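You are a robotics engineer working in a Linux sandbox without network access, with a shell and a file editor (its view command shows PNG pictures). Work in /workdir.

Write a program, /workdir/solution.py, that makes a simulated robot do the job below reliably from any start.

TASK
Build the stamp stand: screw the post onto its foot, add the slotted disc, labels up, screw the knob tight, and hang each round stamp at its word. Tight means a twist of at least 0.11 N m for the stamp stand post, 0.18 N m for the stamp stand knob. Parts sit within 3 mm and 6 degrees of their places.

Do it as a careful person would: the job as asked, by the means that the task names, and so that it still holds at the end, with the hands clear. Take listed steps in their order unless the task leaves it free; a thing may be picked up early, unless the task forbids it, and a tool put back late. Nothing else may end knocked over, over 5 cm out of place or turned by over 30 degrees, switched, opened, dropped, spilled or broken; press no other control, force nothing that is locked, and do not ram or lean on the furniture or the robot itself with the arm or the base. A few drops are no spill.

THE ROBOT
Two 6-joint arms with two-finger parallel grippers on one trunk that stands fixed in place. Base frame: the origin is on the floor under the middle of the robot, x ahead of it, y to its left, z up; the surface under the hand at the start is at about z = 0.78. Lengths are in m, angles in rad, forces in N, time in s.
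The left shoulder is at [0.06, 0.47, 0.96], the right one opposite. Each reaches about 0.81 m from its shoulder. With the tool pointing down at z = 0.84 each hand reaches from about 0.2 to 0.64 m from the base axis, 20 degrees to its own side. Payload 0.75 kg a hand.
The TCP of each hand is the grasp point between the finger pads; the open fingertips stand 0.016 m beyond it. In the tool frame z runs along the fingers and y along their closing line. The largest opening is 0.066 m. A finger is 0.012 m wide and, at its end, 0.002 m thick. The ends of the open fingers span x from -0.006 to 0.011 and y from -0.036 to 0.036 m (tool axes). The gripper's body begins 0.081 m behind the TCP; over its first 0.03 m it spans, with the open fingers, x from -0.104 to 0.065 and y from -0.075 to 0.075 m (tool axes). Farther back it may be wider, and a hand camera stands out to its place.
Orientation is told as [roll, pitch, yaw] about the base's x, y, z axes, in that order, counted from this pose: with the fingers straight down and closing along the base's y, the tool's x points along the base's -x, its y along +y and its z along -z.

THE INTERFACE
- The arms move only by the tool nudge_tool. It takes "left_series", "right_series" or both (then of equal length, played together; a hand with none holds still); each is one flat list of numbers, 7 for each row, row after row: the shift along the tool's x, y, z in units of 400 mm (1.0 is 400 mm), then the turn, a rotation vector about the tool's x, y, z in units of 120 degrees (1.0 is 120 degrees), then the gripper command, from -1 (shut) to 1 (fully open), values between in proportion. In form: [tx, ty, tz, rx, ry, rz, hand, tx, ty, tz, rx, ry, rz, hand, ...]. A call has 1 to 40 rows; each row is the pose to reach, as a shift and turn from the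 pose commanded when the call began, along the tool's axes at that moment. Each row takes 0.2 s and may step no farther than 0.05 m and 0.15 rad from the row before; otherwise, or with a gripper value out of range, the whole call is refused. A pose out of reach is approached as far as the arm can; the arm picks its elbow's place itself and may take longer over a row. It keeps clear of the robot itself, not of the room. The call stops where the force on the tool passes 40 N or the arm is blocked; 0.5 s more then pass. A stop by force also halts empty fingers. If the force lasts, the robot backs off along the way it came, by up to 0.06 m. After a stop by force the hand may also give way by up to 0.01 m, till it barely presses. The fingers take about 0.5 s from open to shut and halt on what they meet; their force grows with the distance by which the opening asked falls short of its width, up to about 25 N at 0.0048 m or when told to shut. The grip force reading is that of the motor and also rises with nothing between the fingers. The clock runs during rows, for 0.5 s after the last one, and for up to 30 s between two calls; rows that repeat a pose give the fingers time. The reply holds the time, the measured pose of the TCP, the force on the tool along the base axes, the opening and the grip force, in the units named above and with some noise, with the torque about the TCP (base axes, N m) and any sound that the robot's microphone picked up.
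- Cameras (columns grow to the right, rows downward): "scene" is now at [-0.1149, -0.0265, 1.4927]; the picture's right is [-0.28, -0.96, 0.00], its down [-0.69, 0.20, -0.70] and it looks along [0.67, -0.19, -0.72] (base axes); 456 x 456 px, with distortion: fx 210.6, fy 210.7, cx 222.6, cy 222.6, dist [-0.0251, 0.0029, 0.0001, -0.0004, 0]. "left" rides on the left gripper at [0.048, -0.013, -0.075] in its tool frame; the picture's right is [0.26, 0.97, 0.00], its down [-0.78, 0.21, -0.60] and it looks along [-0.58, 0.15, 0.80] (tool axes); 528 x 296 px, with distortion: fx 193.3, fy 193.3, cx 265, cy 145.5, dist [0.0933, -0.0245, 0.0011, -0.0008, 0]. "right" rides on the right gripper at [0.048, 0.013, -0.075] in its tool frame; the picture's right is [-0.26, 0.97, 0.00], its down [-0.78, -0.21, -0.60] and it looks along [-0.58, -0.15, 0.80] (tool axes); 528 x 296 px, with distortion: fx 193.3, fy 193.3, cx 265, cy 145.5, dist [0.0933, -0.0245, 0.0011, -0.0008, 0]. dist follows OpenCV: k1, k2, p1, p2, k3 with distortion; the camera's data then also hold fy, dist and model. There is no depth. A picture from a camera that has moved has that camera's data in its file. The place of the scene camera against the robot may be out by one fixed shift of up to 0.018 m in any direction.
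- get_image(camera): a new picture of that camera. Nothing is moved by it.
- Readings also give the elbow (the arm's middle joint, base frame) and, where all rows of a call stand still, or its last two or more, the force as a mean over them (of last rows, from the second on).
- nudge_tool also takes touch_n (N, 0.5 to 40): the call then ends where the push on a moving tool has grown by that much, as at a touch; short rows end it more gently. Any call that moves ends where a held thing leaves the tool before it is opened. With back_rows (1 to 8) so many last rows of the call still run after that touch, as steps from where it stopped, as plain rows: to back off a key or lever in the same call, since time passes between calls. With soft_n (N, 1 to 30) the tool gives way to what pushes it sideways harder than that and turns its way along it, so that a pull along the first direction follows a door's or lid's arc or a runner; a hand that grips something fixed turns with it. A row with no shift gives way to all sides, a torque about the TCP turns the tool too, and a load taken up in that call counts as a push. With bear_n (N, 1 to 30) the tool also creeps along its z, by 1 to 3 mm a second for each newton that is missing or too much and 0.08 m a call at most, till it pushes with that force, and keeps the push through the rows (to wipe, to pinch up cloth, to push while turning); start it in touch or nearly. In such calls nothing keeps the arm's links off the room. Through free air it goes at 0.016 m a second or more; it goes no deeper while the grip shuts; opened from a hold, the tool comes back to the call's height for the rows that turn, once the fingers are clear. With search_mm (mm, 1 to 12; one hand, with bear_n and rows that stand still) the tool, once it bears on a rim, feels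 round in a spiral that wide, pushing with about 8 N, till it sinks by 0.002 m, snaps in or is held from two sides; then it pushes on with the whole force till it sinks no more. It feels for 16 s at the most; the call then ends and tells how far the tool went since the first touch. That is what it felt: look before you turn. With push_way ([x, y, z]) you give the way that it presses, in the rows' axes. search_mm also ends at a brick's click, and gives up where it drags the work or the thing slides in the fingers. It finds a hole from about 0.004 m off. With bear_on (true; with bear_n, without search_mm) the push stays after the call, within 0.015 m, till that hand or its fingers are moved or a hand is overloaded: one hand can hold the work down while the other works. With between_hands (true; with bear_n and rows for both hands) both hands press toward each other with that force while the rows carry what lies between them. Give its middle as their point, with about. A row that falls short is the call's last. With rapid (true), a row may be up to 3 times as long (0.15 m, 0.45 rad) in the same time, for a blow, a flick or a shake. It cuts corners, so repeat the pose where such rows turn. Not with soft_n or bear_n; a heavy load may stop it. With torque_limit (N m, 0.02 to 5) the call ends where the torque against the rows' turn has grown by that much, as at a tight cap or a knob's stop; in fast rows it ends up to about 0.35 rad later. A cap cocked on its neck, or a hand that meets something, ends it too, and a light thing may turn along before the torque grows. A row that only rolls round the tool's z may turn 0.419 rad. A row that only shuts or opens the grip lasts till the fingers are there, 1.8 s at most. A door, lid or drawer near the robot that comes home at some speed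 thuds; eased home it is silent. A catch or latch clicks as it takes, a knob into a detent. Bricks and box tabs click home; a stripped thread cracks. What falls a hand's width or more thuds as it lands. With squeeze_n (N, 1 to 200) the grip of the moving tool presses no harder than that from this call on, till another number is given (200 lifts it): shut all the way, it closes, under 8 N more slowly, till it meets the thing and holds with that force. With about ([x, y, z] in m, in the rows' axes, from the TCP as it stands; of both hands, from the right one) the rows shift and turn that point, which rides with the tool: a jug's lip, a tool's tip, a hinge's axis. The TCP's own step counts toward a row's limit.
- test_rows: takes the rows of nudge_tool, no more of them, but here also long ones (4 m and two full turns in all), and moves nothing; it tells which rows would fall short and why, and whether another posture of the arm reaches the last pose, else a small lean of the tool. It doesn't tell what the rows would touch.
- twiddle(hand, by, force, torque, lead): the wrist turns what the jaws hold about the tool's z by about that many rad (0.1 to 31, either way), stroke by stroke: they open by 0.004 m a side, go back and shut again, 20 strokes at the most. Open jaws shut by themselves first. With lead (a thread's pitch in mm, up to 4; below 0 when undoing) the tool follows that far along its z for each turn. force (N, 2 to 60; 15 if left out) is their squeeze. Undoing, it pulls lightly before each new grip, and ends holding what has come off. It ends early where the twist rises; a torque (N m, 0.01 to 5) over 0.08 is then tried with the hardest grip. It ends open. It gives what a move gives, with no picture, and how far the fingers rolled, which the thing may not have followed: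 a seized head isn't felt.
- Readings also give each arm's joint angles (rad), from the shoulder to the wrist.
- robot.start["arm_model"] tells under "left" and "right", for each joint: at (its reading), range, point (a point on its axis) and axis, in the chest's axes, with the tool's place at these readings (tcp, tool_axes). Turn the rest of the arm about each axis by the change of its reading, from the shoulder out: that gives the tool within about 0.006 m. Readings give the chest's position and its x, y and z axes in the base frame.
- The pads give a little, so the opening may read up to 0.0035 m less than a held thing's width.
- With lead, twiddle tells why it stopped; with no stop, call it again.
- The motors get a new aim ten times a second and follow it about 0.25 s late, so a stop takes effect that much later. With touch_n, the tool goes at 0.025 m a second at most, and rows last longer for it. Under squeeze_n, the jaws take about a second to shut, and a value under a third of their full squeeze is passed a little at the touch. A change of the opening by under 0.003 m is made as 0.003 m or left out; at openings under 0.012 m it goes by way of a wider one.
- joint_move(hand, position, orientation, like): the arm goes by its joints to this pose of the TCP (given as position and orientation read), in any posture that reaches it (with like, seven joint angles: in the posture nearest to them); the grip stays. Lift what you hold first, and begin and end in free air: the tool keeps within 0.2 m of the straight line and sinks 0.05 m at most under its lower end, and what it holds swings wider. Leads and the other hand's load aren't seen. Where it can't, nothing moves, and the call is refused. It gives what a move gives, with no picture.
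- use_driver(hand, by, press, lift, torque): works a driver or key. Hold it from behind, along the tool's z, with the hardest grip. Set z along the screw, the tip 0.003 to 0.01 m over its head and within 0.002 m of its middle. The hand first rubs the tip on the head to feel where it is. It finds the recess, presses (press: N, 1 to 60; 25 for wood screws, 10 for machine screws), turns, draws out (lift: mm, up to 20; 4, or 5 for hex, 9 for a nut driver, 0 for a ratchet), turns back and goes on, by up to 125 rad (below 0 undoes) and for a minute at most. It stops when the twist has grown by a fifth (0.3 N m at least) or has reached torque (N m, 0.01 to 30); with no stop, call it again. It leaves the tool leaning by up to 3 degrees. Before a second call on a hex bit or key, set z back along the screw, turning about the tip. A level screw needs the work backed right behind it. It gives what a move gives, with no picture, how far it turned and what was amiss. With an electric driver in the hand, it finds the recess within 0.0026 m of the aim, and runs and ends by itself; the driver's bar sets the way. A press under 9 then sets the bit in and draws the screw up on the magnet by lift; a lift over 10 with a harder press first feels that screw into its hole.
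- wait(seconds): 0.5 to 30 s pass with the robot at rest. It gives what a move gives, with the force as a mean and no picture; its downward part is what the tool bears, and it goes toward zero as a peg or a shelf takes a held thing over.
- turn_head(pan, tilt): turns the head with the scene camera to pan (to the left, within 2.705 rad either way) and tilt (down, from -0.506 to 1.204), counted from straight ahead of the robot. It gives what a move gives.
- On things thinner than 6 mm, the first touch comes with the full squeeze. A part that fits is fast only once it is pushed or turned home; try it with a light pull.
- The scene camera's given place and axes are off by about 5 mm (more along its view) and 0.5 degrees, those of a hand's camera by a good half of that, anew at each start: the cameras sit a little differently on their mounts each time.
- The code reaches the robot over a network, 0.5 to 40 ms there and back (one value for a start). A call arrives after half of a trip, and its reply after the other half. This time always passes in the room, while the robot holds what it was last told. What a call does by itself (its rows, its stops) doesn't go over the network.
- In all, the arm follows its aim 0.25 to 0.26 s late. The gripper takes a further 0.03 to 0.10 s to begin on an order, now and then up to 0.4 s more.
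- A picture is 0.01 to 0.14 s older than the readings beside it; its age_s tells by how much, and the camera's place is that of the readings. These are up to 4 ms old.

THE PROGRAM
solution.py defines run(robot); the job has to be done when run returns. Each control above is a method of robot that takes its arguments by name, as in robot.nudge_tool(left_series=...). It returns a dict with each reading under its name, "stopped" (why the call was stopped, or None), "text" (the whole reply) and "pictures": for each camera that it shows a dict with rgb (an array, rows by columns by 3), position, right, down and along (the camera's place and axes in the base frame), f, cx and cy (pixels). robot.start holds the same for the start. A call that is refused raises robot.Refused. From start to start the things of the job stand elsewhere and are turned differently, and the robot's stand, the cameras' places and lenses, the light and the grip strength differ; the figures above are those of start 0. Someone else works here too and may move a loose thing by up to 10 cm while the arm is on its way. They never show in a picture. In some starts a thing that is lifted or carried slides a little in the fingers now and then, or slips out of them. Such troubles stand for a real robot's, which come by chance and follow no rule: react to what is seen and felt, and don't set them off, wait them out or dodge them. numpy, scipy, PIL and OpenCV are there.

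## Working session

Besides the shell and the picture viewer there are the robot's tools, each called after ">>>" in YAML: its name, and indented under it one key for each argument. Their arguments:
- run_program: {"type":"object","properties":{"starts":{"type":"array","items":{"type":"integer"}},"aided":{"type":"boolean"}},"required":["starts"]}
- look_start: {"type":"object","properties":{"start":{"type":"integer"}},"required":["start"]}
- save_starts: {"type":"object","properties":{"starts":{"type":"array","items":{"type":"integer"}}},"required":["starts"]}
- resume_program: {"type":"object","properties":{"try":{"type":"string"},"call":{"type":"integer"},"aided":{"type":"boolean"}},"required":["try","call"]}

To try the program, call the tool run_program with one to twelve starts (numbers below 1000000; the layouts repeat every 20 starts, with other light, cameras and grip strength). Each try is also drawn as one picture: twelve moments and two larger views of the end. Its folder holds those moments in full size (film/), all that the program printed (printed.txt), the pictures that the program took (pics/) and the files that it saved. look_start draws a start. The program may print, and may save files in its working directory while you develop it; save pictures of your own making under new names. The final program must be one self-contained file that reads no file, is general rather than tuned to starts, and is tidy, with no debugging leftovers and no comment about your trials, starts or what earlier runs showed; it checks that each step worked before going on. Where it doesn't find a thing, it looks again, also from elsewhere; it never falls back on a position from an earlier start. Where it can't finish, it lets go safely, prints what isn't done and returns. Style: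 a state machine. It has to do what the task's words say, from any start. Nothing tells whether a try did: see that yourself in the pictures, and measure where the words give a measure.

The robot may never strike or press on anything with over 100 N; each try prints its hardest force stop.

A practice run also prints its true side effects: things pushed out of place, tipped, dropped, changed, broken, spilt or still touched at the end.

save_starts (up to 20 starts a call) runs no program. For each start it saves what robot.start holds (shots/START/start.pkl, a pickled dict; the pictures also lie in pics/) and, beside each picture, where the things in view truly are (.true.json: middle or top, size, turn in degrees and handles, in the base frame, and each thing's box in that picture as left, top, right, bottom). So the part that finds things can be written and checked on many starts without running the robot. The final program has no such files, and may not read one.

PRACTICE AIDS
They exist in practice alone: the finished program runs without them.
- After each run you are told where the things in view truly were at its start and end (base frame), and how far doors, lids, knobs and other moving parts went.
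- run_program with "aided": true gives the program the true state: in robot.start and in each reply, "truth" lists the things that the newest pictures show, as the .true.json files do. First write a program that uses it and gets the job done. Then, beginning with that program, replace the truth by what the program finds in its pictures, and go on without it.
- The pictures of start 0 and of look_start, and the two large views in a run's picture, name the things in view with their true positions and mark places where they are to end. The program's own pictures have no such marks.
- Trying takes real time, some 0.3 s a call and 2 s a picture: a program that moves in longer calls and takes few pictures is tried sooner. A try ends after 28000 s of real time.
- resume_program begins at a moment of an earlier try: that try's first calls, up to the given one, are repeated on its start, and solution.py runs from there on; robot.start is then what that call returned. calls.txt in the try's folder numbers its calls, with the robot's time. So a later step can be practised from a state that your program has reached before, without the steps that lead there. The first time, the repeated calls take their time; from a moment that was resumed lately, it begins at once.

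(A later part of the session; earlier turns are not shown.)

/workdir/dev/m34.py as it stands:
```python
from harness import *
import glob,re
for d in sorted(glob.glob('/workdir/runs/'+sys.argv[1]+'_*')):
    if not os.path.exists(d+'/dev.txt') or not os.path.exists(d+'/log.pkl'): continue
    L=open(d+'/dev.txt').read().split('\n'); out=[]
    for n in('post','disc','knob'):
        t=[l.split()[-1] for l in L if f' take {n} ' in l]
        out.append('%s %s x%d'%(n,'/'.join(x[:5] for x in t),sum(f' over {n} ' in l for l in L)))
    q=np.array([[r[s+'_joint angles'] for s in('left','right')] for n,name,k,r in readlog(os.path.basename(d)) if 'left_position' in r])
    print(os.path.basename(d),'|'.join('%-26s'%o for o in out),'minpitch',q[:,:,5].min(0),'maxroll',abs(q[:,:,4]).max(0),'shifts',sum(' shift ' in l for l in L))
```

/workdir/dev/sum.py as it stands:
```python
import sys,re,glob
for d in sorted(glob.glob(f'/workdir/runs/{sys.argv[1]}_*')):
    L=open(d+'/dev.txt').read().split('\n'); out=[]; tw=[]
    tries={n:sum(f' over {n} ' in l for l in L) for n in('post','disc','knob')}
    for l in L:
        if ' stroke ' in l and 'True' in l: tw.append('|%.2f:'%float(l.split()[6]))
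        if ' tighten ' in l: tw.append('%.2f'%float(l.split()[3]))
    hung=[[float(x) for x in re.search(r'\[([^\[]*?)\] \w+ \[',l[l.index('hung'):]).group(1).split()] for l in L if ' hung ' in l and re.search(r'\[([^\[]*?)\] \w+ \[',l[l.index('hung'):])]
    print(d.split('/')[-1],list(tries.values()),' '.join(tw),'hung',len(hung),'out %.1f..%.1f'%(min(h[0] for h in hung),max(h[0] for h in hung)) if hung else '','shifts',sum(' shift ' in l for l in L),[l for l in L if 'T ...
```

>>> run_program:
  starts: [232,240,241,250,251,256,257,258,259,243,245,247]
  aided: true

```text
start 232: the program ran to its end; ended at 878 s after 562 calls; force stops 0; side effects: none; picture: runs/029_start232/film.png
truly, at the start (base frame, m): stamp stand foot middle [0.366, -0.201, 0.797], turned 107.0 degrees; slotted disc middle [0.363, -0.493, 0.79], turned -138.0 degrees; void stamp middle [0.401, -0.077, 0.814], turned 22.0 degrees; rush stamp middle [0.388, -0.323, 0.814], turned -73.0 degrees; due stamp middle [0.43, 0.07, 0.814], turned -51.0 degrees; posted stamp middle [0.284, -0.326, 0.814], turned -89.0 degrees; sent stamp middle [0.42, -0.023, 0.814], turned -84.0 degrees; copy stamp middle [0.454, -0.34, 0.814], turned -102.0 degrees; audit stamp middle [0.303, 0.082, 0.814], turned -27.0 degrees; draft stamp middle [0.329, -0.323, 0.814], turned -84.0 degrees; final stamp middle [0.251, -0.033, 0.814], turned -99.0 degrees; credit stamp middle [0.3, -0.024, 0.814], turned 13.0 degrees; stamp stand post middle [0.358, -0.019, 0.838], turned -91.0 degrees; stamp stand knob middle [0.43, 0.193, 0.789], turned -11.0 degrees; seal embosser lever middle [0.609, 0.01, 0.899], turned to -0.0 degrees (shut 0.0, open 50.0); rubber stamp middle [0.54, -0.34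, 0.817], turned -90.0 degrees
truly, at the end (base frame, m): stamp stand foot middle [0.366, -0.201, 0.797], turned 107.0 degrees; slotted disc middle [0.366, -0.201, 0.897], turned -103.0 degrees; void stamp middle [0.301, -0.187, 0.876], turned 128.0 degrees; rush stamp middle [0.305, -0.226, 0.876], turned -173.0 degrees; due stamp middle [0.333, -0.258, 0.876], turned -155.0 degrees; posted stamp middle [0.372, -0.267, 0.876], turned 169.0 degrees; sent stamp middle [0.411, -0.25, 0.876], turned 17.0 degrees; copy stamp middle [0.431, -0.216, 0.876], turned 169.0 degrees; audit stamp middle [0.428, -0.174, 0.876], turned -14.0 degrees; draft stamp middle [0.401, -0.142, 0.876], turned -83.0 degrees; final stamp middle [0.36, -0.135, 0.876], turned -148.0 degrees; credit stamp middle [0.322, -0.151, 0.876], turned 49.0 degrees; stamp stand knob middle [0.366, -0.201, 0.916], turned 31.0 degrees; blunt pencil middle [0.522, -0.503, 0.784], turned -92.0 degrees; postal scale tare key middle [0.502, 0.505, 0.81], slid to -0.0 (shut 0.0, open 0.002); blunt pencil middle [0.546, -0.503, 0.784], turned -91.0 degrees
truly, parts that move: seal embosser lever turns from 0 (shut) to 50 (open) degrees: -0 at the start, -0 to -0 on the way, -0 at the end; badge slot punch lever turns from 0 (shut) to 50 (open) degrees: -0 at the start, -0 to -0 on the way, -0 at the end; postal scale tare key slides from 0 (shut) to 2 (open) mm: -0 at the start, -0 to -0 on the way, -0 at the end
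The stamp stand is built.

start 240: the program ran to its end; ended at 896 s after 547 calls; force stops 0; side effects: none; picture: runs/029_start240/film.png
truly, at the start (base frame, m): stamp stand foot middle [0.334, -0.17, 0.797], turned 91.0 degrees; slotted disc middle [0.351, -0.49, 0.79], turned -37.0 degrees; void stamp middle [0.305, -0.077, 0.814], turned -112.0 degrees; rush stamp middle [0.382, -0.266, 0.814], turned -115.0 degrees; due stamp middle [0.387, 0.038, 0.814], turned -161.0 degrees; posted stamp middle [0.268, -0.319, 0.814], turned -77.0 degrees; sent stamp middle [0.383, -0.026, 0.814], turned -148.0 degrees; copy stamp middle [0.46, -0.331, 0.814], turned -96.0 degrees; audit stamp middle [0.268, 0.042, 0.814], turned -114.0 degrees; draft stamp middle [0.366, -0.321, 0.814], turned -105.0 degrees; final stamp middle [0.309, -0.013, 0.814], turned -56.0 degrees; credit stamp middle [0.328, 0.072, 0.814], turned 27.0 degrees; stamp stand post middle [0.356, 0.121, 0.838], turned -62.0 degrees; stamp stand knob middle [0.305, 0.129, 0.789], turned -114.0 degrees; rubber stamp middle [0.54, -0.34, 0.817], turned -90.0 degrees; rubber stamp middle [0.54, -0.26, 0.817], turned -94.0 degrees
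truly, at the end (base frame, m): stamp stand foot middle [0.333, -0.171, 0.797], turned 91.0 degrees; slotted disc middle [0.334, -0.17, 0.897], turned 17.0 degrees; void stamp middle [0.354, -0.233, 0.876], turned 79.0 degrees; rush stamp middle [0.389, -0.21, 0.876], turned 130.0 degrees; due stamp middle [0.4, -0.17, 0.876], turned -147.0 degrees; posted stamp middle [0.388, -0.133, 0.876], turned -114.0 degrees; sent stamp middle [0.355, -0.107, 0.876], turned -136.0 degrees; copy stamp middle [0.314, -0.106, 0.876], turned -44.0 degrees; audit stamp middle [0.281, -0.13, 0.876], turned -109.0 degrees; draft stamp middle [0.267, -0.168, 0.876], turned 1.0 degrees; final stamp middle [0.28, -0.209, 0.876], turned 145.0 degrees; credit stamp middle [0.311, -0.233, 0.876], turned -84.0 degrees; stamp stand post middle [0.333, -0.171, 0.86], turned -110.0 degrees; stamp stand knob middle [0.333, -0.171, 0.916], turned 71.0 degrees; blunt pencil middle [0.522, -0.503, 0.784], turned -92.0 degrees; postal scale tare key middle [0.502, 0.505, 0.81], slid to -0.0 (shut 0.0, open 0.002)
truly, parts that move: seal embosser lever turns from 0 (shut) to 50 (open) degrees: -0 at the start, -0 to -0 on the way, -0 at the end; badge slot punch lever turns from 0 (shut) to 50 (open) degrees: -0 at the start, -0 to -0 on the way, -0 at the end; postal scale tare key slides from 0 (shut) to 2 (open) mm: -0 at the start, -0 to -0 on the way, -0 at the end
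The stamp stand is built.

start 241: the program ran to its end; ended at 887 s after 558 calls; force stops 0; side effects: none; picture: runs/029_start241/film.png
truly, at the start (base frame, m): stamp stand foot middle [0.395, -0.201, 0.797], turned -86.0 degrees; slotted disc middle [0.359, -0.538, 0.79], turned 153.0 degrees; void stamp middle [0.255, -0.18, 0.814], turned -66.0 degrees; rush stamp middle [0.4, -0.319, 0.814], turned -72.0 degrees; due stamp middle [0.324, -0.021, 0.814], turned -86.0 degrees; posted stamp middle [0.288, -0.328, 0.814], turned -71.0 degrees; sent stamp middle [0.388, -0.096, 0.814], turned -142.0 degrees; copy stamp middle [0.441, -0.381, 0.814], turned 21.0 degrees; audit stamp middle [0.275, -0.038, 0.814], turned 96.0 degrees; draft stamp middle [0.277, -0.235, 0.814], turned -151.0 degrees; final stamp middle [0.332, -0.096, 0.814], turned -150.0 degrees; credit stamp middle [0.263, 0.022, 0.814], turned 52.0 degrees; stamp stand post middle [0.363, 0.108, 0.838], turned -92.0 degrees; stamp stand knob middle [0.305, 0.105, 0.789], turned -85.0 degrees; seal embosser lever middle [0.609, -0.04, 0.899], turned to -0.0 degrees (shut 0.0, open 50.0); seal embosser middle [0.595, -0.04, 0.824], turned -90.0 degrees
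truly, at the end (base frame, m): stamp stand foot middle [0.394, -0.2, 0.797], turned -86.0 degrees; slotted disc middle [0.395, -0.201, 0.897], turned -163.0 degrees; void stamp middle [0.377, -0.137, 0.876], turned -16.0 degrees; rush stamp middle [0.342, -0.16, 0.876], turned -3.0 degrees; due stamp middle [0.328, -0.198, 0.876], turned -40.0 degrees; posted stamp middle [0.34, -0.238, 0.876], turned 71.0 degrees; sent stamp middle [0.372, -0.263, 0.876], turned 21.0 degrees; copy stamp middle [0.415, -0.264, 0.876], turned -112.0 degrees; audit stamp middle [0.447, -0.241, 0.876], turned 64.0 degrees; draft stamp middle [0.462, -0.203, 0.876], turned 135.0 degrees; final stamp middle [0.451, -0.162, 0.876], turned -76.0 degrees; credit stamp middle [0.417, -0.138, 0.876], turned -17.0 degrees; stamp stand post middle [0.394, -0.2, 0.86], turned -141.0 degrees; stamp stand knob middle [0.394, -0.2, 0.916], turned 42.0 degrees; postal scale tare key middle [0.502, 0.455, 0.81], slid to -0.0 (shut 0.0, open 0.002); blunt pencil middle [0.522, -0.553, 0.784], turned -92.0 degrees
truly, parts that move: seal embosser lever turns from 0 (shut) to 50 (open) degrees: -0 at the start, -0 to -0 on the way, -0 at the end; badge slot punch lever turns from 0 (shut) to 50 (open) degrees: -0 at the start, -0 to -0 on the way, -0 at the end; postal scale tare key slides from 0 (shut) to 2 (open) mm: -0 at the start, -0 to -0 on the way, -0 at the end
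The stamp stand is built.

start 250: the program ran to its end; ended at 858 s after 541 calls; force stops 0; side effects: none; picture: runs/029_start250/film.png
truly, at the start (base frame, m): stamp stand foot middle [0.358, -0.237, 0.797], turned 121.0 degrees; slotted disc middle [0.348, -0.519, 0.79], turned 48.0 degrees; void stamp middle [0.343, -0.079, 0.814], turned -139.0 degrees; rush stamp middle [0.379, -0.35, 0.814], turned -100.0 degrees; due stamp middle [0.437, -0.028, 0.814], turned -98.0 degrees; posted stamp middle [0.271, -0.353, 0.814], turned 117.0 degrees; sent stamp middle [0.466, -0.143, 0.814], turned -79.0 degrees; copy stamp middle [0.467, -0.322, 0.814], turned -102.0 degrees; audit stamp middle [0.287, -0.005, 0.814], turned -103.0 degrees; draft stamp middle [0.25, -0.267, 0.814], turned -89.0 degrees; final stamp middle [0.27, -0.066, 0.814], turned 137.0 degrees; credit stamp middle [0.401, -0.081, 0.814], turned -1.0 degrees; stamp stand post middle [0.457, 0.087, 0.838], turned -72.0 degrees; stamp stand knob middle [0.321, 0.093, 0.789], turned -108.0 degrees; rubber stamp middle [0.54, -0.39, 0.817], turned -90.0 degrees; rubber stamp middle [0.54, -0.31, 0.817], turned -94.0 degrees
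truly, at the end (base frame, m): stamp stand foot middle [0.357, -0.236, 0.797], turned 121.0 degrees; slotted disc middle [0.357, -0.236, 0.897], turned 91.0 degrees; void stamp middle [0.424, -0.235, 0.876], turned 156.0 degrees; rush stamp middle [0.411, -0.195, 0.876], turned -153.0 degrees; due stamp middle [0.376, -0.172, 0.876], turned -135.0 degrees; posted stamp middle [0.335, -0.173, 0.876], turned 165.0 degrees; sent stamp middle [0.303, -0.198, 0.876], turned 140.0 degrees; copy stamp middle [0.29, -0.238, 0.876], turned -108.0 degrees; audit stamp middle [0.304, -0.276, 0.876], turned -25.0 degrees; draft stamp middle [0.339, -0.3, 0.876], turned -14.0 degrees; final stamp middle [0.38, -0.298, 0.876], turned 87.0 degrees; credit stamp middle [0.412, -0.275, 0.876], turned -126.0 degrees; stamp stand post middle [0.357, -0.236, 0.86], turned -90.0 degrees; stamp stand knob middle [0.357, -0.236, 0.916], turned 62.0 degrees; postal scale tare key middle [0.502, 0.455, 0.81], slid to -0.0 (shut 0.0, open 0.002); blunt pencil middle [0.522, -0.553, 0.784], turned -92.0 degrees
truly, parts that move: seal embosser lever turns from 0 (shut) to 50 (open) degrees: -0 at the start, -0 to -0 on the way, -0 at the end; badge slot punch lever turns from 0 (shut) to 50 (open) degrees: -0 at the start, -0 to -0 on the way, -0 at the end; postal scale tare key slides from 0 (shut) to 2 (open) mm: -0 at the start, -0 to -0 on the way, -0 at the end
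The stamp stand is built.

start 251: the program ran to its end; ended at 870 s after 546 calls; force stops 0; side effects: none; picture: runs/029_start251/film.png
truly, at the start (base frame, m): stamp stand foot middle [0.423, -0.162, 0.797], turned 100.0 degrees; slotted disc middle [0.375, -0.518, 0.79], turned 117.0 degrees; void stamp middle [0.255, -0.144, 0.814], turned -31.0 degrees; rush stamp middle [0.418, -0.258, 0.814], turned -98.0 degrees; due stamp middle [0.363, -0.027, 0.814], turned -8.0 degrees; posted stamp middle [0.28, -0.35, 0.814], turned -6.0 degrees; sent stamp middle [0.455, -0.013, 0.814], turned -136.0 degrees; copy stamp middle [0.404, -0.345, 0.814], turned -98.0 degrees; audit stamp middle [0.245, -0.024, 0.814], turned 4.0 degrees; draft stamp middle [0.347, -0.299, 0.814], turned 174.0 degrees; final stamp middle [0.308, -0.072, 0.814], turned 80.0 degrees; credit stamp middle [0.251, 0.029, 0.814], turned -91.0 degrees; stamp stand post middle [0.292, 0.076, 0.838], turned -79.0 degrees; stamp stand knob middle [0.355, 0.09, 0.789], turned -62.0 degrees; rubber stamp middle [0.54, -0.34, 0.817], turned -90.0 degrees; rubber stamp middle [0.54, -0.26, 0.817], turned -94.0 degrees
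truly, at the end (base frame, m): stamp stand foot middle [0.423, -0.163, 0.797], turned 97.0 degrees; slotted disc middle [0.423, -0.163, 0.897], turned 156.0 degrees; void stamp middle [0.449, -0.102, 0.876], turned -63.0 degrees; rush stamp middle [0.409, -0.098, 0.876], turned 111.0 degrees; due stamp middle [0.373, -0.117, 0.876], turned 89.0 degrees; posted stamp middle [0.357, -0.155, 0.876], turned 72.0 degrees; sent stamp middle [0.365, -0.196, 0.876], turned 37.0 degrees; copy stamp middle [0.397, -0.224, 0.876], turned 171.0 degrees; audit stamp middle [0.438, -0.228, 0.876], turned -63.0 degrees; draft stamp middle [0.473, -0.207, 0.876], turned 70.0 degrees; final stamp middle [0.489, -0.169, 0.876], turned 27.0 degrees; credit stamp middle [0.482, -0.129, 0.876], turned -56.0 degrees; stamp stand post middle [0.423, -0.163, 0.86], turned -124.0 degrees; stamp stand knob middle [0.423, -0.163, 0.916], turned -104.0 degrees; blunt pencil middle [0.522, -0.503, 0.784], turned -92.0 degrees; blunt pencil middle [0.546, -0.503, 0.784], turned -91.0 degrees
truly, parts that move: seal embosser lever turns from 0 (shut) to 50 (open) degrees: -0 at the start, -0 to -0 on the way, -0 at the end; badge slot punch lever turns from 0 (shut) to 50 (open) degrees: -0 at the start, -0 to -0 on the way, -0 at the end; postal scale tare key slides from 0 (shut) to 2 (open) mm: -0 at the start, -0 to -0 on the way, -0 at the end
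The stamp stand is built.

start 256: the program ran to its end; ended at 930 s after 596 calls; force stops 0; side effects: none; picture: runs/029_start256/film.png
truly, at the start (base frame, m): stamp stand foot middle [0.458, -0.152, 0.797], turned 163.0 degrees; slotted disc middle [0.449, -0.476, 0.79], turned -88.0 degrees; void stamp middle [0.314, -0.146, 0.814], turned -125.0 degrees; rush stamp middle [0.433, -0.318, 0.814], turned -102.0 degrees; due stamp middle [0.454, 0.096, 0.814], turned -138.0 degrees; posted stamp middle [0.318, -0.318, 0.814], turned -93.0 degrees; sent stamp middle [0.488, -0.024, 0.814], turned -118.0 degrees; copy stamp middle [0.519, -0.265, 0.814], turned -85.0 degrees; audit stamp middle [0.302, -0.034, 0.814], turned -65.0 degrees; draft stamp middle [0.336, -0.221, 0.814], turned 53.0 degrees; final stamp middle [0.405, -0.035, 0.814], turned 158.0 degrees; credit stamp middle [0.385, 0.023, 0.814], turned 155.0 degrees; stamp stand post middle [0.443, 0.146, 0.838], turned -77.0 degrees; stamp stand knob middle [0.301, 0.132, 0.789], turned -113.0 degrees; seal embosser lever middle [0.659, 0.01, 0.899], turned to -0.0 degrees (shut 0.0, open 50.0); ink pad middle [0.635, 0.19, 0.788], turned -90.0 degrees
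truly, at the end (base frame, m): stamp stand foot middle [0.457, -0.154, 0.797], turned 162.0 degrees; slotted disc middle [0.457, -0.153, 0.897], turned -56.0 degrees; void stamp middle [0.402, -0.19, 0.876], turned 31.0 degrees; rush stamp middle [0.436, -0.216, 0.876], turned 164.0 degrees; due stamp middle [0.477, -0.217, 0.876], turned 170.0 degrees; posted stamp middle [0.51, -0.193, 0.876], turned 165.0 degrees; sent stamp middle [0.524, -0.154, 0.876], turned -56.0 degrees; copy stamp middle [0.515, -0.114, 0.876], turned -117.0 degrees; audit stamp middle [0.479, -0.091, 0.876], turned -128.0 degrees; draft stamp middle [0.438, -0.088, 0.876], turned 71.0 degrees; final stamp middle [0.403, -0.113, 0.876], turned -43.0 degrees; credit stamp middle [0.391, -0.151, 0.876], turned -143.0 degrees; stamp stand post middle [0.457, -0.154, 0.86], turned -124.0 degrees; stamp stand knob middle [0.457, -0.154, 0.916], turned -141.0 degrees; postal scale tare key middle [0.552, 0.505, 0.81], slid to -0.0 (shut 0.0, open 0.002); blunt pencil middle [0.572, -0.503, 0.784], turned -92.0 degrees
truly, parts that move: seal embosser lever turns from 0 (shut) to 50 (open) degrees: -0 at the start, -0 to -0 on the way, -0 at the end; postal scale tare key slides from 0 (shut) to 2 (open) mm: -0 at the start, -0 to -0 on the way, -0 at the end; badge slot punch lever turns from 0 (shut) to 50 (open) degrees: -0 at the start, -0 to -0 on the way, -0 at the end
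The stamp stand is built.

start 257: the program ran to its end; ended at 875 s after 567 calls; force stops 0; side effects: none; picture: runs/029_start257/film.png
truly, at the start (base frame, m): stamp stand foot middle [0.361, -0.183, 0.797], turned -164.0 degrees; slotted disc middle [0.34, -0.482, 0.79], turned -13.0 degrees; void stamp middle [0.377, -0.062, 0.814], turned 89.0 degrees; rush stamp middle [0.409, -0.328, 0.814], turned -92.0 degrees; due stamp middle [0.354, 0.067, 0.814], turned 111.0 degrees; posted stamp middle [0.242, -0.32, 0.814], turned 87.0 degrees; sent stamp middle [0.452, -0.036, 0.814], turned 80.0 degrees; copy stamp middle [0.458, -0.305, 0.814], turned -62.0 degrees; audit stamp middle [0.244, 0.015, 0.814], turned -9.0 degrees; draft stamp middle [0.33, -0.339, 0.814], turned -70.0 degrees; final stamp middle [0.292, -0.036, 0.814], turned 176.0 degrees; credit stamp middle [0.417, 0.048, 0.814], turned 175.0 degrees; stamp stand post middle [0.44, 0.13, 0.838], turned -59.0 degrees; stamp stand knob middle [0.367, 0.124, 0.789], turned 55.0 degrees; seal embosser lever middle [0.609, 0.01, 0.899], turned to -0.0 degrees (shut 0.0, open 50.0); seal embosser middle [0.595, 0.01, 0.824], turned -90.0 degrees
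truly, at the end (base frame, m): stamp stand foot middle [0.36, -0.182, 0.797], turned -164.0 degrees; slotted disc middle [0.359, -0.183, 0.897], turned 22.0 degrees; void stamp middle [0.383, -0.245, 0.876], turned -34.0 degrees; rush stamp middle [0.415, -0.219, 0.876], turned -65.0 degrees; due stamp middle [0.426, -0.178, 0.876], turned 118.0 degrees; posted stamp middle [0.411, -0.141, 0.876], turned 60.0 degrees; sent stamp middle [0.376, -0.118, 0.876], turned 111.0 degrees; copy stamp middle [0.334, -0.121, 0.876], turned -48.0 degrees; audit stamp middle [0.304, -0.146, 0.876], turned -9.0 degrees; draft stamp middle [0.292, -0.186, 0.876], turned 44.0 degrees; final stamp middle [0.307, -0.224, 0.876], turned -51.0 degrees; credit stamp middle [0.342, -0.247, 0.876], turned 84.0 degrees; stamp stand post middle [0.36, -0.182, 0.86], turned -102.0 degrees; stamp stand knob middle [0.36, -0.182, 0.916], turned -154.0 degrees; blunt pencil middle [0.522, -0.503, 0.784], turned -92.0 degrees; postal scale tare key middle [0.502, 0.505, 0.81], slid to -0.0 (shut 0.0, open 0.002)
truly, parts that move: seal embosser lever turns from 0 (shut) to 50 (open) degrees: -0 at the start, -0 to -0 on the way, -0 at the end; badge slot punch lever turns from 0 (shut) to 50 (open) degrees: -0 at the start, -0 to -0 on the way, -0 at the end; postal scale tare key slides from 0 (shut) to 2 (open) mm: -0 at the start, -0 to -0 on the way, -0 at the end
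The stamp stand is built.

start 258: the program ran to its end; ended at 1003 s after 606 calls; force stops 0; side effects: none; picture: runs/029_start258/film.png
truly, at the start (base frame, m): stamp stand foot middle [0.422, -0.186, 0.797], turned 83.0 degrees; slotted disc middle [0.386, -0.501, 0.79], turned 87.0 degrees; void stamp middle [0.301, -0.126, 0.814], turned 120.0 degrees; rush stamp middle [0.454, -0.303, 0.814], turned 15.0 degrees; due stamp middle [0.368, -0.083, 0.814], turned -135.0 degrees; posted stamp middle [0.332, -0.357, 0.814], turned -155.0 degrees; sent stamp middle [0.48, -0.062, 0.814], turned -58.0 degrees; copy stamp middle [0.448, -0.36, 0.814], turned -95.0 degrees; audit stamp middle [0.328, 0.108, 0.814], turned -100.0 degrees; draft stamp middle [0.349, -0.294, 0.814], turned -57.0 degrees; final stamp middle [0.329, 0.017, 0.814], turned 160.0 degrees; credit stamp middle [0.412, 0.031, 0.814], turned -95.0 degrees; stamp stand post middle [0.444, 0.092, 0.838], turned -129.0 degrees; stamp stand knob middle [0.402, 0.145, 0.789], turned -33.0 degrees; rubber stamp middle [0.59, -0.34, 0.817], turned -90.0 degrees; rubber stamp middle [0.59, -0.26, 0.817], turned -94.0 degrees
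truly, at the end (base frame, m): stamp stand foot middle [0.421, -0.188, 0.797], turned 81.0 degrees; slotted disc middle [0.421, -0.188, 0.897], turned 120.0 degrees; void stamp middle [0.479, -0.155, 0.876], turned 101.0 degrees; rush stamp middle [0.448, -0.127, 0.876], turned 108.0 degrees; due stamp middle [0.407, -0.123, 0.876], turned -155.0 degrees; posted stamp middle [0.371, -0.144, 0.876], turned -11.0 degrees; sent stamp middle [0.355, -0.181, 0.876], turned -10.0 degrees; copy stamp middle [0.364, -0.221, 0.876], turned 78.0 degrees; audit stamp middle [0.394, -0.249, 0.876], turned 154.0 degrees; draft stamp middle [0.436, -0.253, 0.876], turned -14.0 degrees; final stamp middle [0.471, -0.232, 0.876], turned 129.0 degrees; credit stamp middle [0.489, -0.194, 0.876], turned 168.0 degrees; stamp stand post middle [0.421, -0.188, 0.86], turned -92.0 degrees; stamp stand knob middle [0.421, -0.188, 0.916], turned 40.0 degrees; blunt pencil middle [0.572, -0.503, 0.784], turned -92.0 degrees; postal scale tare key middle [0.552, 0.505, 0.81], slid to -0.0 (shut 0.0, open 0.002)
truly, parts that move: seal embosser lever turns from 0 (shut) to 50 (open) degrees: -0 at the start, -0 to -0 on the way, -0 at the end; badge slot punch lever turns from 0 (shut) to 50 (open) degrees: -0 at the start, -0 to -0 on the way, -0 at the end; top bench drawer near the corner slides from 0 (shut) to 390 (open) mm: 0 at the start, 0 to 0 on the way, 0 at the end; postal scale tare key slides from 0 (shut) to 2 (open) mm: -0 at the start, -0 to -0 on the way, -0 at the end
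PLACE_POST: the post is not where it was
The stamp stand is built.

start 259: the program ran to its end; ended at 887 s after 558 calls; force stops 0; side effects: none; picture: runs/029_start259/film.png
truly, at the start (base frame, m): stamp stand foot middle [0.317, -0.126, 0.797], turned -97.0 degrees; slotted disc middle [0.357, -0.459, 0.79], turned -41.0 degrees; void stamp middle [0.411, -0.115, 0.814], turned -97.0 degrees; rush stamp middle [0.47, -0.254, 0.814], turned -93.0 degrees; due stamp middle [0.414, 0.043, 0.814], turned 12.0 degrees; posted stamp middle [0.268, -0.264, 0.814], turned -122.0 degrees; sent stamp middle [0.468, -0.084, 0.814], turned 175.0 degrees; copy stamp middle [0.412, -0.266, 0.814], turned -112.0 degrees; audit stamp middle [0.272, 0.106, 0.814], turned 92.0 degrees; draft stamp middle [0.335, -0.242, 0.814], turned -88.0 degrees; final stamp middle [0.26, 0.015, 0.814], turned -72.0 degrees; credit stamp middle [0.329, -0.001, 0.814], turned -60.0 degrees; stamp stand post middle [0.463, 0.019, 0.838], turned -91.0 degrees; stamp stand knob middle [0.408, 0.125, 0.789], turned 89.0 degrees; seal embosser lever middle [0.609, 0.01, 0.899], turned to -0.0 degrees (shut 0.0, open 50.0); seal embosser middle [0.595, 0.01, 0.824], turned -90.0 degrees
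truly, at the end (base frame, m): stamp stand foot middle [0.316, -0.125, 0.797], turned -97.0 degrees; slotted disc middle [0.317, -0.125, 0.897], turned 9.0 degrees; void stamp middle [0.328, -0.191, 0.876], turned -81.0 degrees; rush stamp middle [0.365, -0.172, 0.876], turned -152.0 degrees; due stamp middle [0.382, -0.135, 0.876], turned 48.0 degrees; posted stamp middle [0.376, -0.096, 0.876], turned -132.0 degrees; sent stamp middle [0.346, -0.065, 0.876], turned -144.0 degrees; copy stamp middle [0.306, -0.059, 0.876], turned -8.0 degrees; audit stamp middle [0.27, -0.078, 0.876], turned 84.0 degrees; draft stamp middle [0.251, -0.115, 0.876], turned 159.0 degrees; final stamp middle [0.257, -0.155, 0.876], turned -7.0 degrees; credit stamp middle [0.286, -0.185, 0.876], turned 127.0 degrees; stamp stand knob middle [0.316, -0.125, 0.916], turned -164.0 degrees; blunt pencil middle [0.522, -0.503, 0.784], turned -92.0 degrees; postal scale tare key middle [0.502, 0.505, 0.81], slid to -0.0 (shut 0.0, open 0.002); blunt pencil middle [0.546, -0.503, 0.784], turned -91.0 degrees
truly, parts that move: seal embosser lever turns from 0 (shut) to 50 (open) degrees: -0 at the start, -0 to -0 on the way, -0 at the end; badge slot punch lever turns from 0 (shut) to 50 (open) degrees: -0 at the start, -0 to -0 on the way, -0 at the end; postal scale tare key slides from 0 (shut) to 2 (open) mm: -0 at the start, -0 to -0 on the way, -0 at the end
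The stamp stand is built.

start 243: the program ran to its end; ended at 838 s after 518 calls; force stops 0; side effects: none; picture: runs/029_start243/film.png
truly, at the start (base frame, m): stamp stand foot middle [0.364, -0.153, 0.797], turned -111.0 degrees; slotted disc middle [0.362, -0.456, 0.79], turned -32.0 degrees; void stamp middle [0.321, -0.046, 0.814], turned 98.0 degrees; rush stamp middle [0.395, -0.305, 0.814], turned -90.0 degrees; due stamp middle [0.454, 0.002, 0.814], turned -121.0 degrees; posted stamp middle [0.277, -0.304, 0.814], turned -86.0 degrees; sent stamp middle [0.375, -0.02, 0.814], turned 177.0 degrees; copy stamp middle [0.46, -0.274, 0.814], turned -72.0 degrees; audit stamp middle [0.251, -0.086, 0.814], turned -79.0 degrees; draft stamp middle [0.258, -0.218, 0.814], turned 177.0 degrees; final stamp middle [0.294, 0.051, 0.814], turned 0.0 degrees; credit stamp middle [0.42, 0.069, 0.814], turned -118.0 degrees; stamp stand post middle [0.373, 0.102, 0.838], turned -99.0 degrees; stamp stand knob middle [0.414, 0.213, 0.789], turned 122.0 degrees; rubber stamp middle [0.54, -0.34, 0.817], turned -90.0 degrees; rubber stamp middle [0.54, -0.26, 0.817], turned -94.0 degrees
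truly, at the end (base frame, m): stamp stand foot middle [0.362, -0.153, 0.797], turned -110.0 degrees; slotted disc middle [0.362, -0.154, 0.897], turned 5.0 degrees; void stamp middle [0.368, -0.22, 0.876], turned -87.0 degrees; rush stamp middle [0.406, -0.204, 0.876], turned -154.0 degrees; due stamp middle [0.428, -0.168, 0.876], turned -132.0 degrees; posted stamp middle [0.424, -0.129, 0.876], turned -141.0 degrees; sent stamp middle [0.397, -0.097, 0.876], turned 170.0 degrees; copy stamp middle [0.357, -0.088, 0.876], turned -135.0 degrees; audit stamp middle [0.319, -0.103, 0.876], turned 3.0 degrees; draft stamp middle [0.296, -0.138, 0.876], turned 134.0 degrees; final stamp middle [0.301, -0.181, 0.876], turned -105.0 degrees; credit stamp middle [0.328, -0.211, 0.876], turned 140.0 degrees; stamp stand post middle [0.362, -0.153, 0.86], turned -138.0 degrees; stamp stand knob middle [0.362, -0.153, 0.916], turned -158.0 degrees; blunt pencil middle [0.522, -0.503, 0.784], turned -92.0 degrees; postal scale tare key middle [0.502, 0.505, 0.81], slid to -0.0 (shut 0.0, open 0.002)
truly, parts that move: seal embosser lever turns from 0 (shut) to 50 (open) degrees: -0 at the start, -0 to -0 on the way, -0 at the end; postal scale tare key slides from 0 (shut) to 2 (open) mm: -0 at the start, -0 to -0 on the way, -0 at the end; badge slot punch lever turns from 0 (shut) to 50 (open) degrees: -0 at the start, -0 to -0 on the way, -0 at the end
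The stamp stand is built.

start 245: the program ran to its end; ended at 1139 s after 729 calls; force stops 0; side effects: none; picture: runs/029_start245/film.png
truly, at the start (base frame, m): stamp stand foot middle [0.421, -0.241, 0.797], turned -1.0 degrees; slotted disc middle [0.409, -0.58, 0.79], turned 38.0 degrees; void stamp middle [0.518, -0.182, 0.814], turned -55.0 degrees; rush stamp middle [0.515, -0.273, 0.814], turned -75.0 degrees; due stamp middle [0.415, 0.035, 0.814], turned -86.0 degrees; posted stamp middle [0.314, -0.3, 0.814], turned -73.0 degrees; sent stamp middle [0.408, -0.11, 0.814], turned -177.0 degrees; copy stamp middle [0.512, -0.356, 0.814], turned -85.0 degrees; audit stamp middle [0.306, -0.06, 0.814], turned -138.0 degrees; draft stamp middle [0.399, -0.38, 0.814], turned -87.0 degrees; final stamp middle [0.317, -0.194, 0.814], turned 87.0 degrees; credit stamp middle [0.417, -0.058, 0.814], turned 170.0 degrees; stamp stand post middle [0.517, 0.068, 0.838], turned -94.0 degrees; stamp stand knob middle [0.307, 0.05, 0.789], turned 116.0 degrees; postal scale tare key middle [0.552, 0.455, 0.81], slid to -0.0 (shut 0.0, open 0.002); postal scale middle [0.63, 0.51, 0.799], turned -90.0 degrees
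truly, at the end (base frame, m): stamp stand foot middle [0.421, -0.241, 0.797], turned -2.0 degrees; slotted disc middle [0.422, -0.241, 0.897], turned 91.0 degrees; void stamp middle [0.488, -0.241, 0.876], turned -179.0 degrees; rush stamp middle [0.475, -0.202, 0.876], turned -156.0 degrees; due stamp middle [0.442, -0.178, 0.876], turned -133.0 degrees; posted stamp middle [0.401, -0.178, 0.876], turned -7.0 degrees; sent stamp middle [0.367, -0.203, 0.876], turned -49.0 degrees; copy stamp middle [0.355, -0.241, 0.876], turned -77.0 degrees; audit stamp middle [0.368, -0.281, 0.876], turned 90.0 degrees; draft stamp middle [0.401, -0.304, 0.876], turned 170.0 degrees; final stamp middle [0.443, -0.304, 0.876], turned -133.0 degrees; credit stamp middle [0.476, -0.28, 0.876], turned 162.0 degrees; stamp stand post middle [0.421, -0.241, 0.86], turned -145.0 degrees; stamp stand knob middle [0.421, -0.241, 0.916], turned 71.0 degrees; postal scale tare key middle [0.552, 0.455, 0.81], slid to -0.0 (shut 0.0, open 0.002); blunt pencil middle [0.572, -0.553, 0.784], turned -92.0 degrees
truly, parts that move: postal scale tare key slides from 0 (shut) to 2 (open) mm: -0 at the start, -0 to -0 on the way, -0 at the end; seal embosser lever turns from 0 (shut) to 50 (open) degrees: -0 at the start, -0 to -0 on the way, -0 at the end; badge slot punch lever turns from 0 (shut) to 50 (open) degrees: -0 at the start, -0 to -0 on the way, -0 at the end
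PLACE_POST: the post does not go onto the stud
The stamp stand is built.

start 247: the program ran to its end; ended at 910 s after 561 calls; force stops 0; side effects: none; picture: runs/029_start247/film.png
truly, at the start (base frame, m): stamp stand foot middle [0.453, -0.173, 0.797], turned -134.0 degrees; slotted disc middle [0.384, -0.527, 0.79], turned -85.0 degrees; void stamp middle [0.321, -0.065, 0.814], turned -72.0 degrees; rush stamp middle [0.391, -0.356, 0.814], turned -62.0 degrees; due stamp middle [0.516, 0.099, 0.814], turned 34.0 degrees; posted stamp middle [0.446, -0.405, 0.814], turned -1.0 degrees; sent stamp middle [0.411, -0.059, 0.814], turned 14.0 degrees; copy stamp middle [0.514, -0.307, 0.814], turned 15.0 degrees; audit stamp middle [0.408, 0.1, 0.814], turned -85.0 degrees; draft stamp middle [0.333, -0.215, 0.814], turned -65.0 degrees; final stamp middle [0.3, -0.124, 0.814], turned 107.0 degrees; credit stamp middle [0.296, 0.022, 0.814], turned -98.0 degrees; stamp stand post middle [0.458, 0.13, 0.838], turned -52.0 degrees; stamp stand knob middle [0.317, 0.123, 0.789], turned 43.0 degrees; seal embosser lever middle [0.659, 0.01, 0.899], turned to -0.0 degrees (shut 0.0, open 50.0); rubber stamp middle [0.59, -0.34, 0.817], turned -90.0 degrees
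truly, at the end (base frame, m): stamp stand foot middle [0.453, -0.173, 0.797], turned -133.0 degrees; slotted disc middle [0.453, -0.172, 0.897], turned -38.0 degrees; void stamp middle [0.412, -0.225, 0.876], turned 116.0 degrees; rush stamp middle [0.451, -0.239, 0.876], turned -141.0 degrees; due stamp middle [0.49, -0.227, 0.876], turned 38.0 degrees; posted stamp middle [0.515, -0.196, 0.876], turned -100.0 degrees; sent stamp middle [0.517, -0.153, 0.876], turned 104.0 degrees; copy stamp middle [0.493, -0.119, 0.876], turned 95.0 degrees; audit stamp middle [0.456, -0.106, 0.876], turned -131.0 degrees; draft stamp middle [0.416, -0.117, 0.876], turned -122.0 degrees; final stamp middle [0.39, -0.15, 0.876], turned -113.0 degrees; credit stamp middle [0.389, -0.19, 0.876], turned -46.0 degrees; stamp stand knob middle [0.453, -0.173, 0.916], turned 151.0 degrees; blunt pencil middle [0.572, -0.503, 0.784], turned -92.0 degrees; postal scale tare key middle [0.552, 0.505, 0.81], slid to -0.0 (shut 0.0, open 0.002); blunt pencil middle [0.596, -0.503, 0.784], turned -91.0 degrees
truly, parts that move: seal embosser lever turns from 0 (shut) to 50 (open) degrees: -0 at the start, -0 to -0 on the way, -0 at the end; badge slot punch lever turns from 0 (shut) to 50 (open) degrees: -0 at the start, -0 to -0 on the way, -0 at the end; postal scale tare key slides from 0 (shut) to 2 (open) mm: -0 at the start, -0 to -0 on the way, -0 at the end
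The stamp stand is built.
```

```bash
cd /workdir/dev; python3 m34.py 029; python3 sum.py 029 | cut -c1-260; grep -n "take post\|held post\|short\|over post\|glide\|TROUBLE\|locate foot\|shift" ../runs/029_start245/dev.txt | cut -c1-230 | head -75
```

```text
029_start232 post 0 x1                 |disc 0 x1                 |knob None x4               minpitch [0.91 0.58] maxroll [0.35 0.36] shifts 1
029_start240 post 22 x1                |disc 0 x1                 |knob None x1               minpitch [0.52 0.57] maxroll [1.04 0.47] shifts 2
029_start241 post 22 x1                |disc 0 x1                 |knob 22 x1                 minpitch [0.9  0.59] maxroll [0.35 0.3 ] shifts 2
029_start243 post 22 x1                |disc 0 x1                 |knob None x1               minpitch [0.89 0.63] maxroll [0.35 0.39] shifts 2
029_start245 post 42/0 x8              |disc 0 x1                 |knob 8.538 x4              minpitch [1.14 0.55] maxroll [0.35 0.28] shifts 3
029_start247 post None x1              |disc 0 x1                 |knob 22 x1                 minpitch [0.87 0.57] maxroll [0.35 0.51] shifts 3
029_start250 post 32 x6                |disc 0 x1                 |knob 12 x1                 minpitch [1.33 0.65] maxroll [0.35 0.31] shifts 1
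029_start251 post 12 x1                |disc 0 x1                 |knob 22 x1                 minpitch [1.03 0.64] maxroll [0.35 0.59] shifts 1
029_start256 post None x1              |disc 0 x1                 |knob 22 x2                 minpitch [0.8 0.6] maxroll [0.35 0.53] shifts 3
029_start257 post 42 x1                |disc 0 x1                 |knob None x1               minpitch [0.93 0.64] maxroll [0.35 0.53] shifts 2
029_start258 post 32/32 x1             |disc 0 x1                 |knob None x1               minpitch [0.52 0.67] maxroll [0.35 0.45] shifts 4
029_start259 post 22 x1                |disc 0 x1                 |knob None x1               minpitch [0.93 0.67] maxroll [0.35 0.26] shifts 3
029_start232 [1, 1, 4] |-0.18: 0.20 0.16 0.15 0.20 0.21 |-0.10: 0.07 0.14 0.23 0.21 0.26 0.21 0.32 hung 10 out -1.9..0.7 shifts 1 []
029_start240 [1, 1, 1] |-0.17: 0.14 0.12 0.23 0.16 |-0.15: 0.17 0.25 0.28 hung 10 out -1.6..0.7 shifts 2 []
029_start241 [1, 1, 1] |-0.20: 0.15 0.22 |-0.20: 0.13 0.12 0.17 0.19 0.33 hung 10 out -1.4..-0.1 shifts 2 []
029_start243 [1, 1, 1] |-0.17: 0.14 0.23 |-0.17: 0.20 0.21 0.25 0.37 hung 10 out -1.5..0.7 shifts 2 []
029_start245 [8, 1, 4] |-0.20: 0.17 0.19 |-0.11: 0.20 0.25 0.22 0.22 0.28 0.36 hung 10 out -1.7..-0.8 shifts 3 ['[143 236] TROUBLE the post does not go onto the stud']
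029_start247 [1, 1, 1] |-0.20: 0.21 0.22 |-0.23: 0.21 0.20 0.49 hung 10 out -1.7..-0.4 shifts 3 []
029_start250 [6, 1, 1] |-0.20: 0.21 0.21 |-0.19: 0.19 0.23 0.23 0.40 hung 10 out -1.6..0.0 shifts 1 []
029_start251 [1, 1, 1] |-0.14: 0.19 0.22 |-0.10: 0.11 0.16 0.22 0.24 0.21 0.26 0.34 hung 10 out -1.7..0.4 shifts 1 []
029_start256 [1, 1, 2] |-0.15: 0.19 0.22 |-0.22: 0.21 0.21 0.32 hung 10 out -1.7..1.4 shifts 3 []
029_start257 [1, 1, 1] |-0.23: 0.15 0.15 0.11 0.19 0.13 0.11 0.10 0.15 0.15 0.17 0.13 0.16 0.16 0.22 |-0.18: 0.18 0.22 0.33 hung 10 out -1.7..-0.3 shifts 2 []
029_start258 [1, 1, 1] |-0.22: 0.15 0.16 0.18 0.07 0.17 0.20 |-0.10: 0.07 0.17 0.17 0.26 0.26 hung 10 out -1.7..-0.1 shifts 4 ['[49 110] TROUBLE the post is not where it was']
029_start259 [1, 1, 1] |-0.25: 0.14 0.18 0.18 0.19 |-0.22: 0.18 0.20 0.21 0.37 hung 10 out -1.2..0.0 shifts 3 []
27:[46 76] take post 8.187 42
28:[46 76] shift post left [[ 0.    0.    1.  ]
33:[55 123] held post sup 0.61/0.65 n 61 d [-0.2 -0.1  0.4  5.7 -2.4 -0. ] at [517.6  64.3 816. ]
34:[57 127] held post sup 0.72/0.80 n 60 d [ 0.1 -0.3 -0.4 -9.3 11.4 -0.1] at [394.7 -16.  815.4]
40:[73 151] held post sup 0.87/0.93 n 54 d [-0.2  1.1  0.2 16.2  1.6 -0. ] at [401.6 -23.  819.1]
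41:[75 155] held post sup 0.70/0.71 n 53 d [ 0.2  0.3  0.   4.5 -1.4  0. ] at [ 418.3 -242.2  823.7]
42:[75 155] locate foot sup 0.89/0.92 n 54 d [ 0.6 -0.1 -0.2 -1.7  4.5  0.1] at [ 420.4 -244.   779.8]
43:[86 170] glide 3 [1.88 1.75 1.11]
44:[86 170] over post post [422, -239, 876] y-129 t1; foot [421, -241, 797] y-1 t0
45:[88 171] held post sup 0.67/0.67 n 55 d [-1.6 -0.6 -0.2 -6.7 23.4 -0.2] at [ 422.  -242.7  813.2]
46:[88 171] locate foot sup 0.88/0.89 n 54 d [ 0.1  0.1  0.   1.2  2.4 -0. ] at [ 420.5 -243.9  779.8]
47:[88 171] short 4.319 [1.47 1.18 4.05] [1.8, 1.1, 4.2] post [422, -239, 872] y-129 t1; foot [421, -241, 797] y-1 t0
48:[90 173] held post sup 0.76/0.77 n 59 d [-0.2 -0.5 -0.3 -5.8  9.2 -0.1] at [ 422.  -243.9  823.6]
49:[90 173] locate foot sup 0.87/0.89 n 55 d [-0.1 -0.3  0.1 -1.7  4.2 -0.1] at [ 420.5 -244.2  779.9]
50:[98 184] glide 2 [0.31 0.56 0.38]
51:[98 184] over post post [422, -241, 876] y-129 t1; foot [421, -241, 797] y-1 t0
52:[100 186] held post sup 0.75/0.75 n 60 d [-2.4 -0.3 -0.2 -4.9 39.2 -0.4] at [ 421.4 -243.5  811.9]
53:[100 186] locate foot sup 0.88/0.90 n 52 d [-0.   0.4 -0.2 -1.6  1.9  0. ] at [ 420.4 -243.8  779.7]
54:[100 186] short 2.885 [0.92 0.32 2.83] [4.0, 2.5, 4.5] post [422, -239, 871] y-129 t1; foot [421, -241, 797] y-1 t0
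55:[102 188] held post sup 0.74/0.75 n 60 d [-0.6 -0.1  0.7 -1.7  2.6  0.1] at [ 420.6 -242.   826.1]
56:[102 188] locate foot sup 0.89/0.92 n 55 d [-0.1 -0.2  0.1 -1.   0.7 -0. ] at [ 420.3 -244.   779.8]
57:[104 191] glide 0 [-0.39  0.08  0.89]
58:[104 191] over post post [419, -240, 876] y-130 t0; foot [421, -241, 797] y-1 t0
59:[106 193] held post sup 0.81/0.82 n 61 d [-3.1  0.   0.7 -3.3 37.2 -0.5] at [ 419.7 -242.6  813.7]
60:[106 193] locate foot sup 0.91/0.93 n 51 d [-0.1 -0.  -0.  -5.   2.1  0. ] at [ 420.2 -244.   779.8]
61:[106 193] short 3.915 [-0.52  1.39  4.61] [1.0, 0.3, 4.8] post [421, -239, 872] y-130 t1; foot [421, -241, 797] y-1 t0
62:[108 194] held post sup 0.75/0.76 n 61 d [ 0.2 -0.  -0.2 -0.5 -2.8  0.1] at [ 420.5 -243.4  825.2]
63:[108 194] locate foot sup 0.90/0.92 n 54 d [-0.1 -0.1 -0.1  0.   3.4 -0.2] at [ 420.2 -244.1  779.8]
64:[113 201] glide 1 [ 0.27  0.38 -0.05]
65:[113 201] over post post [420, -242, 874] y-130 t0; foot [421, -241, 797] y-1 t0
66:[115 203] held post sup 0.76/0.76 n 60 d [-0.1  0.   0.2  0.7  2.1  0. ] at [ 419.5 -244.8  813.6]
67:[115 203] locate foot sup 0.89/0.92 n 52 d [ 0.4  0.  -0.2  0.9  0.9 -0. ] at [ 420.6 -244.1  779.5]
68:[115 203] short 4.276 [-1.06 -0.78  4.74] [-1.6, -1.0, 3.0] post [419, -242, 872] y-130 t0; foot [421, -241, 797] y-1 t0
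69:[117 204] held post sup 0.75/0.76 n 60 d [ 0.1  0.1 -0.2  1.   0.4 -0. ] at [ 421.6 -241.9  822.1]
70:[117 204] locate foot sup 0.88/0.89 n 54 d [-0.5  0.1  0.2 -1.3  0.9 -0. ] at [ 420.1 -244.   779.7]
71:[119 208] glide 0 [-0.16  0.39  1.19]
72:[119 208] over post post [420, -239, 876] y-130 t0; foot [421, -241, 797] y-1 t0
73:[121 209] held post sup 0.70/0.71 n 59 d [  5.6  -0.4  -3.3  -0.7 -28.3  -0. ] at [ 427.1 -238.6  810.1]
74:[121 209] locate foot sup 0.82/0.86 n 55 d [ 0.2 -0.2  0.  -0.9  2.   0.1] at [ 420.3 -244.2  779.8]
75:[121 209] short 4.343 [6.74 5.53 1.03] [3.0, 2.8, 5.1] post [421, -239, 872] y-130 t2; foot [421, -241, 797] y-1 t0
76:[123 212] held post sup 0.65/0.67 n 60 d [-0.4  0.1 -0.4  2.   7.1 -0. ] at [ 417.9 -244.6  824.2]
77:[123 212] locate foot sup 0.91/0.93 n 54 d [-0.1  0.1 -0.  -3.8  3.8 -0. ] at [ 420.3 -244.1  779.7]
78:[125 216] glide 0 [-0.12 -0.67  0.39]
79:[125 216] over post post [415, -244, 879] y-130 t4; foot [421, -241, 797] y-1 t0
80:[127 217] held post sup 0.70/0.72 n 61 d [ 0.  -0.2 -0.1 -1.8 13.7  0. ] at [ 419.3 -244.6  809.9]
81:[127 217] locate foot sup 0.86/0.88 n 54 d [ 0.4  0.1  0.1  0.9  4.  -0.2] at [ 420.7 -244.   779.9]
82:[127 217] short 0.9764 [-1.34 -0.56  0.77] [0.2, -1.1, 0.9] post [415, -244, 873] y-130 t5; foot [421, -241, 797] y-1 t0
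83:[129 219] held post sup 0.78/0.81 n 61 d [-1.   0.   0.5 -0.6 13.2 -0.2] at [ 421.3 -242.5  810.3]
84:[129 219] locate foot sup 0.88/0.91 n 53 d [-0.1 -0.2 -0.2 -3.7  4.9 -0.2] at [ 420.6 -244.2  779.6]
85:[129 219] short 7.131 [0.68 1.67 7.84] [4.3, 3.9, 9.4] post [416, -243, 873] y-130 t6; foot [421, -241, 797] y-1 t0
86:[131 221] held post sup 0.75/0.79 n 61 d [-4.3 -0.3  0.6 -3.4 38.8 -0.1] at [ 415.5 -249.9  825.1]
87:[131 221] locate foot sup 0.92/0.94 n 55 d [-0.1 -0.1  0.3  0.7  2.5 -0. ] at [ 420.4 -244.3  779.9]
88:[139 232] glide 2 [-0.46  0.27 -0.27]
89:[139 232] over post post [417, -244, 877] y-130 t4; foot [421, -241, 797] y-1 t0
90:[141 234] held post sup 0.76/0.79 n 61 d [ 1.1  0.9 -0.2 11.2 -1.2  0.4] at [ 421.5 -245.6  810.7]
91:[141 234] locate foot sup 0.90/0.93 n 52 d [-0.1  0.1 -0.3 -0.6 -0.3  0. ] at [ 420.3 -244.2  779.6]
92:[141 234] short 1.681 [ 1.15 -1.41  1.82] [-3.7, -3.9, -3.2] post [417, -246, 873] y-129 t3; foot [421, -241, 797] y-1 t0
93:[143 236] held post sup 0.56/0.59 n 61 d [-0.2 -0.4 -0.  -4.1  9.   0. ] at [ 424.4 -244.3  810.7]
94:[143 236] locate foot sup 0.85/0.87 n 54 d [-0.  -0.  -0.  -1.4 -3.4 -0. ] at [ 420.3 -244.2  779.6]
95:[143 236] short 8.245 [ 4.11 -0.08  8.28] [-1.6, -1.8, 7.0] post [418, -244, 873] y-130 t5; foot [421, -241, 797] y-1 t0
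96:[143 236] TROUBLE the post does not go onto the stud
98:[150 247] held post sup 0.82/0.88 n 61 d [-10.9   0.3   3.4  -1.2  95.3  -0.4] at [394.8 -38.7 818.9]
119:[177 305] take post 0.03182 0
123:[184 318] held post sup 0.82/0.88 n 57 d [-0.1  0.9  0.1 12.6  3.2  0.1] at [402.  -25.6 813.2]
124:[186 322] held post sup 0.69/0.69 n 56 d [ 0.3  0.1  0.   2.6 -1.2 -0. ] at [ 421.5 -241.1  827.5]
125:[186 322] locate foot sup 0.89/0.92 n 58 d [ 0.5  0.1  0.6 -4.6  2.3 -0.3] at [ 420.4 -243.8  780.2]
126:[194 334] glide 2 [ 0.68 -0.29  0.29]
127:[194 334] over post post [421, -241, 875] y-129 t0; foot [421, -241, 797] y-1 t0
128:[196 335] held post sup 0.78/0.79 n 57 d [-0.2 -0.1 -0.5  0.5  7.3  0. ] at [ 421.1 -244.1  809.5]
129:[196 335] locate foot sup 0.90/0.92 n 54 d [ 0.1 -0.3 -0.2  0.1  3.7 -0.1] at [ 420.6 -244.2  780. ]
130:[196 335] short 0.4788 [0.55 0.02 0.22] [5.6, 3.2, 0.5] post [421, -241, 868] y-129 t0; foot [421, -241, 797] y-1 t0
131:[198 337] held post sup 0.80/0.81 n 57 d [-0.2  0.2 -0.4  4.7  9.8 -0. ] at [ 420.7 -244.1  805.6]
132:[198 337] locate foot sup 0.83/0.84 n 54 d [-0.1  0.2 -0.5  4.9  3.4  0. ] at [ 420.4 -244.   779.5]
133:[198 337] short 3.237 [ 0.33 -0.1   3.31] [1.2, -0.5, 5.2] post [421, -241, 865] y-129 t0; foot [421, -241, 797] y-1 t0
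152:[270 435] locate foot sup 0.90/0.93 n 61 d [ 0.1 -0.   0.3  2.6  0.5  0. ] at [ 420.3 -244.   779.8]
```

```bash
cd /workdir/dev; grep -n -B14 -A14 "TROUBLE" ../runs/029_start258/dev.txt | cut -c1-230
```

```text
17-[46 72] find posted 0.81 7
18-[46 72] find sent 0.77 5
19-[46 72] find copy 0.75 6
20-[46 72] find audit 0.74 7
21-[46 72] find draft 0.72 6
22-[46 72] find final 0.72 6
23-[46 72] find credit 0.62 4
24-[46 72] find post 0.67 5
25-[46 72] find knob 0.84 6
26-[46 72] == PLACE_POST
27-[46 72] take post 5.347 32
28-[46 72] shift post left [[ 0.    0.    1.  ]
29- [ 0.36 -0.01  0.78]] 0.0198 0
30-[49 110] locate post sup 0.43/0.48 n 77 d [ 0.5 -1.4 -1.2 -2.  -0.4 -0. ] at [443.3  88.2 778.8]
31:[49 110] TROUBLE the post is not where it was
32-[49 110] == RECOVER
33-[53 116] == SEARCH
34-[62 137] stand by knob 0 False knob [402, 145, 789] y-33 t0
35-[62 137] stand by disc 0 False disc [386, -501, 790] y87 t0
36-[62 137] stand by foot 0.82250905 [ 0.42 -0.19  0.78] foot [422, -186, 797] y83 t0
37-[62 137] == SEARCH
38-[71 165] misses audit [1.88 1.86 0.62]
39-[71 165] misses credit [0.51 0.44 0.95 2.73]
40-[71 165] misses due [1.31]
41-[71 165] misses final [1.89 0.79]
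42-[71 165] misses knob [1.42 0.66 1.1 ]
43-[71 165] misses sent [1.33 1.7  1.13]
44-[71 165] on stand post 0.15817289 post [444, 92, 838] y-129 t0
45-[71 165] refind post 0.64970726 [[0.   0.   1.  ]
```

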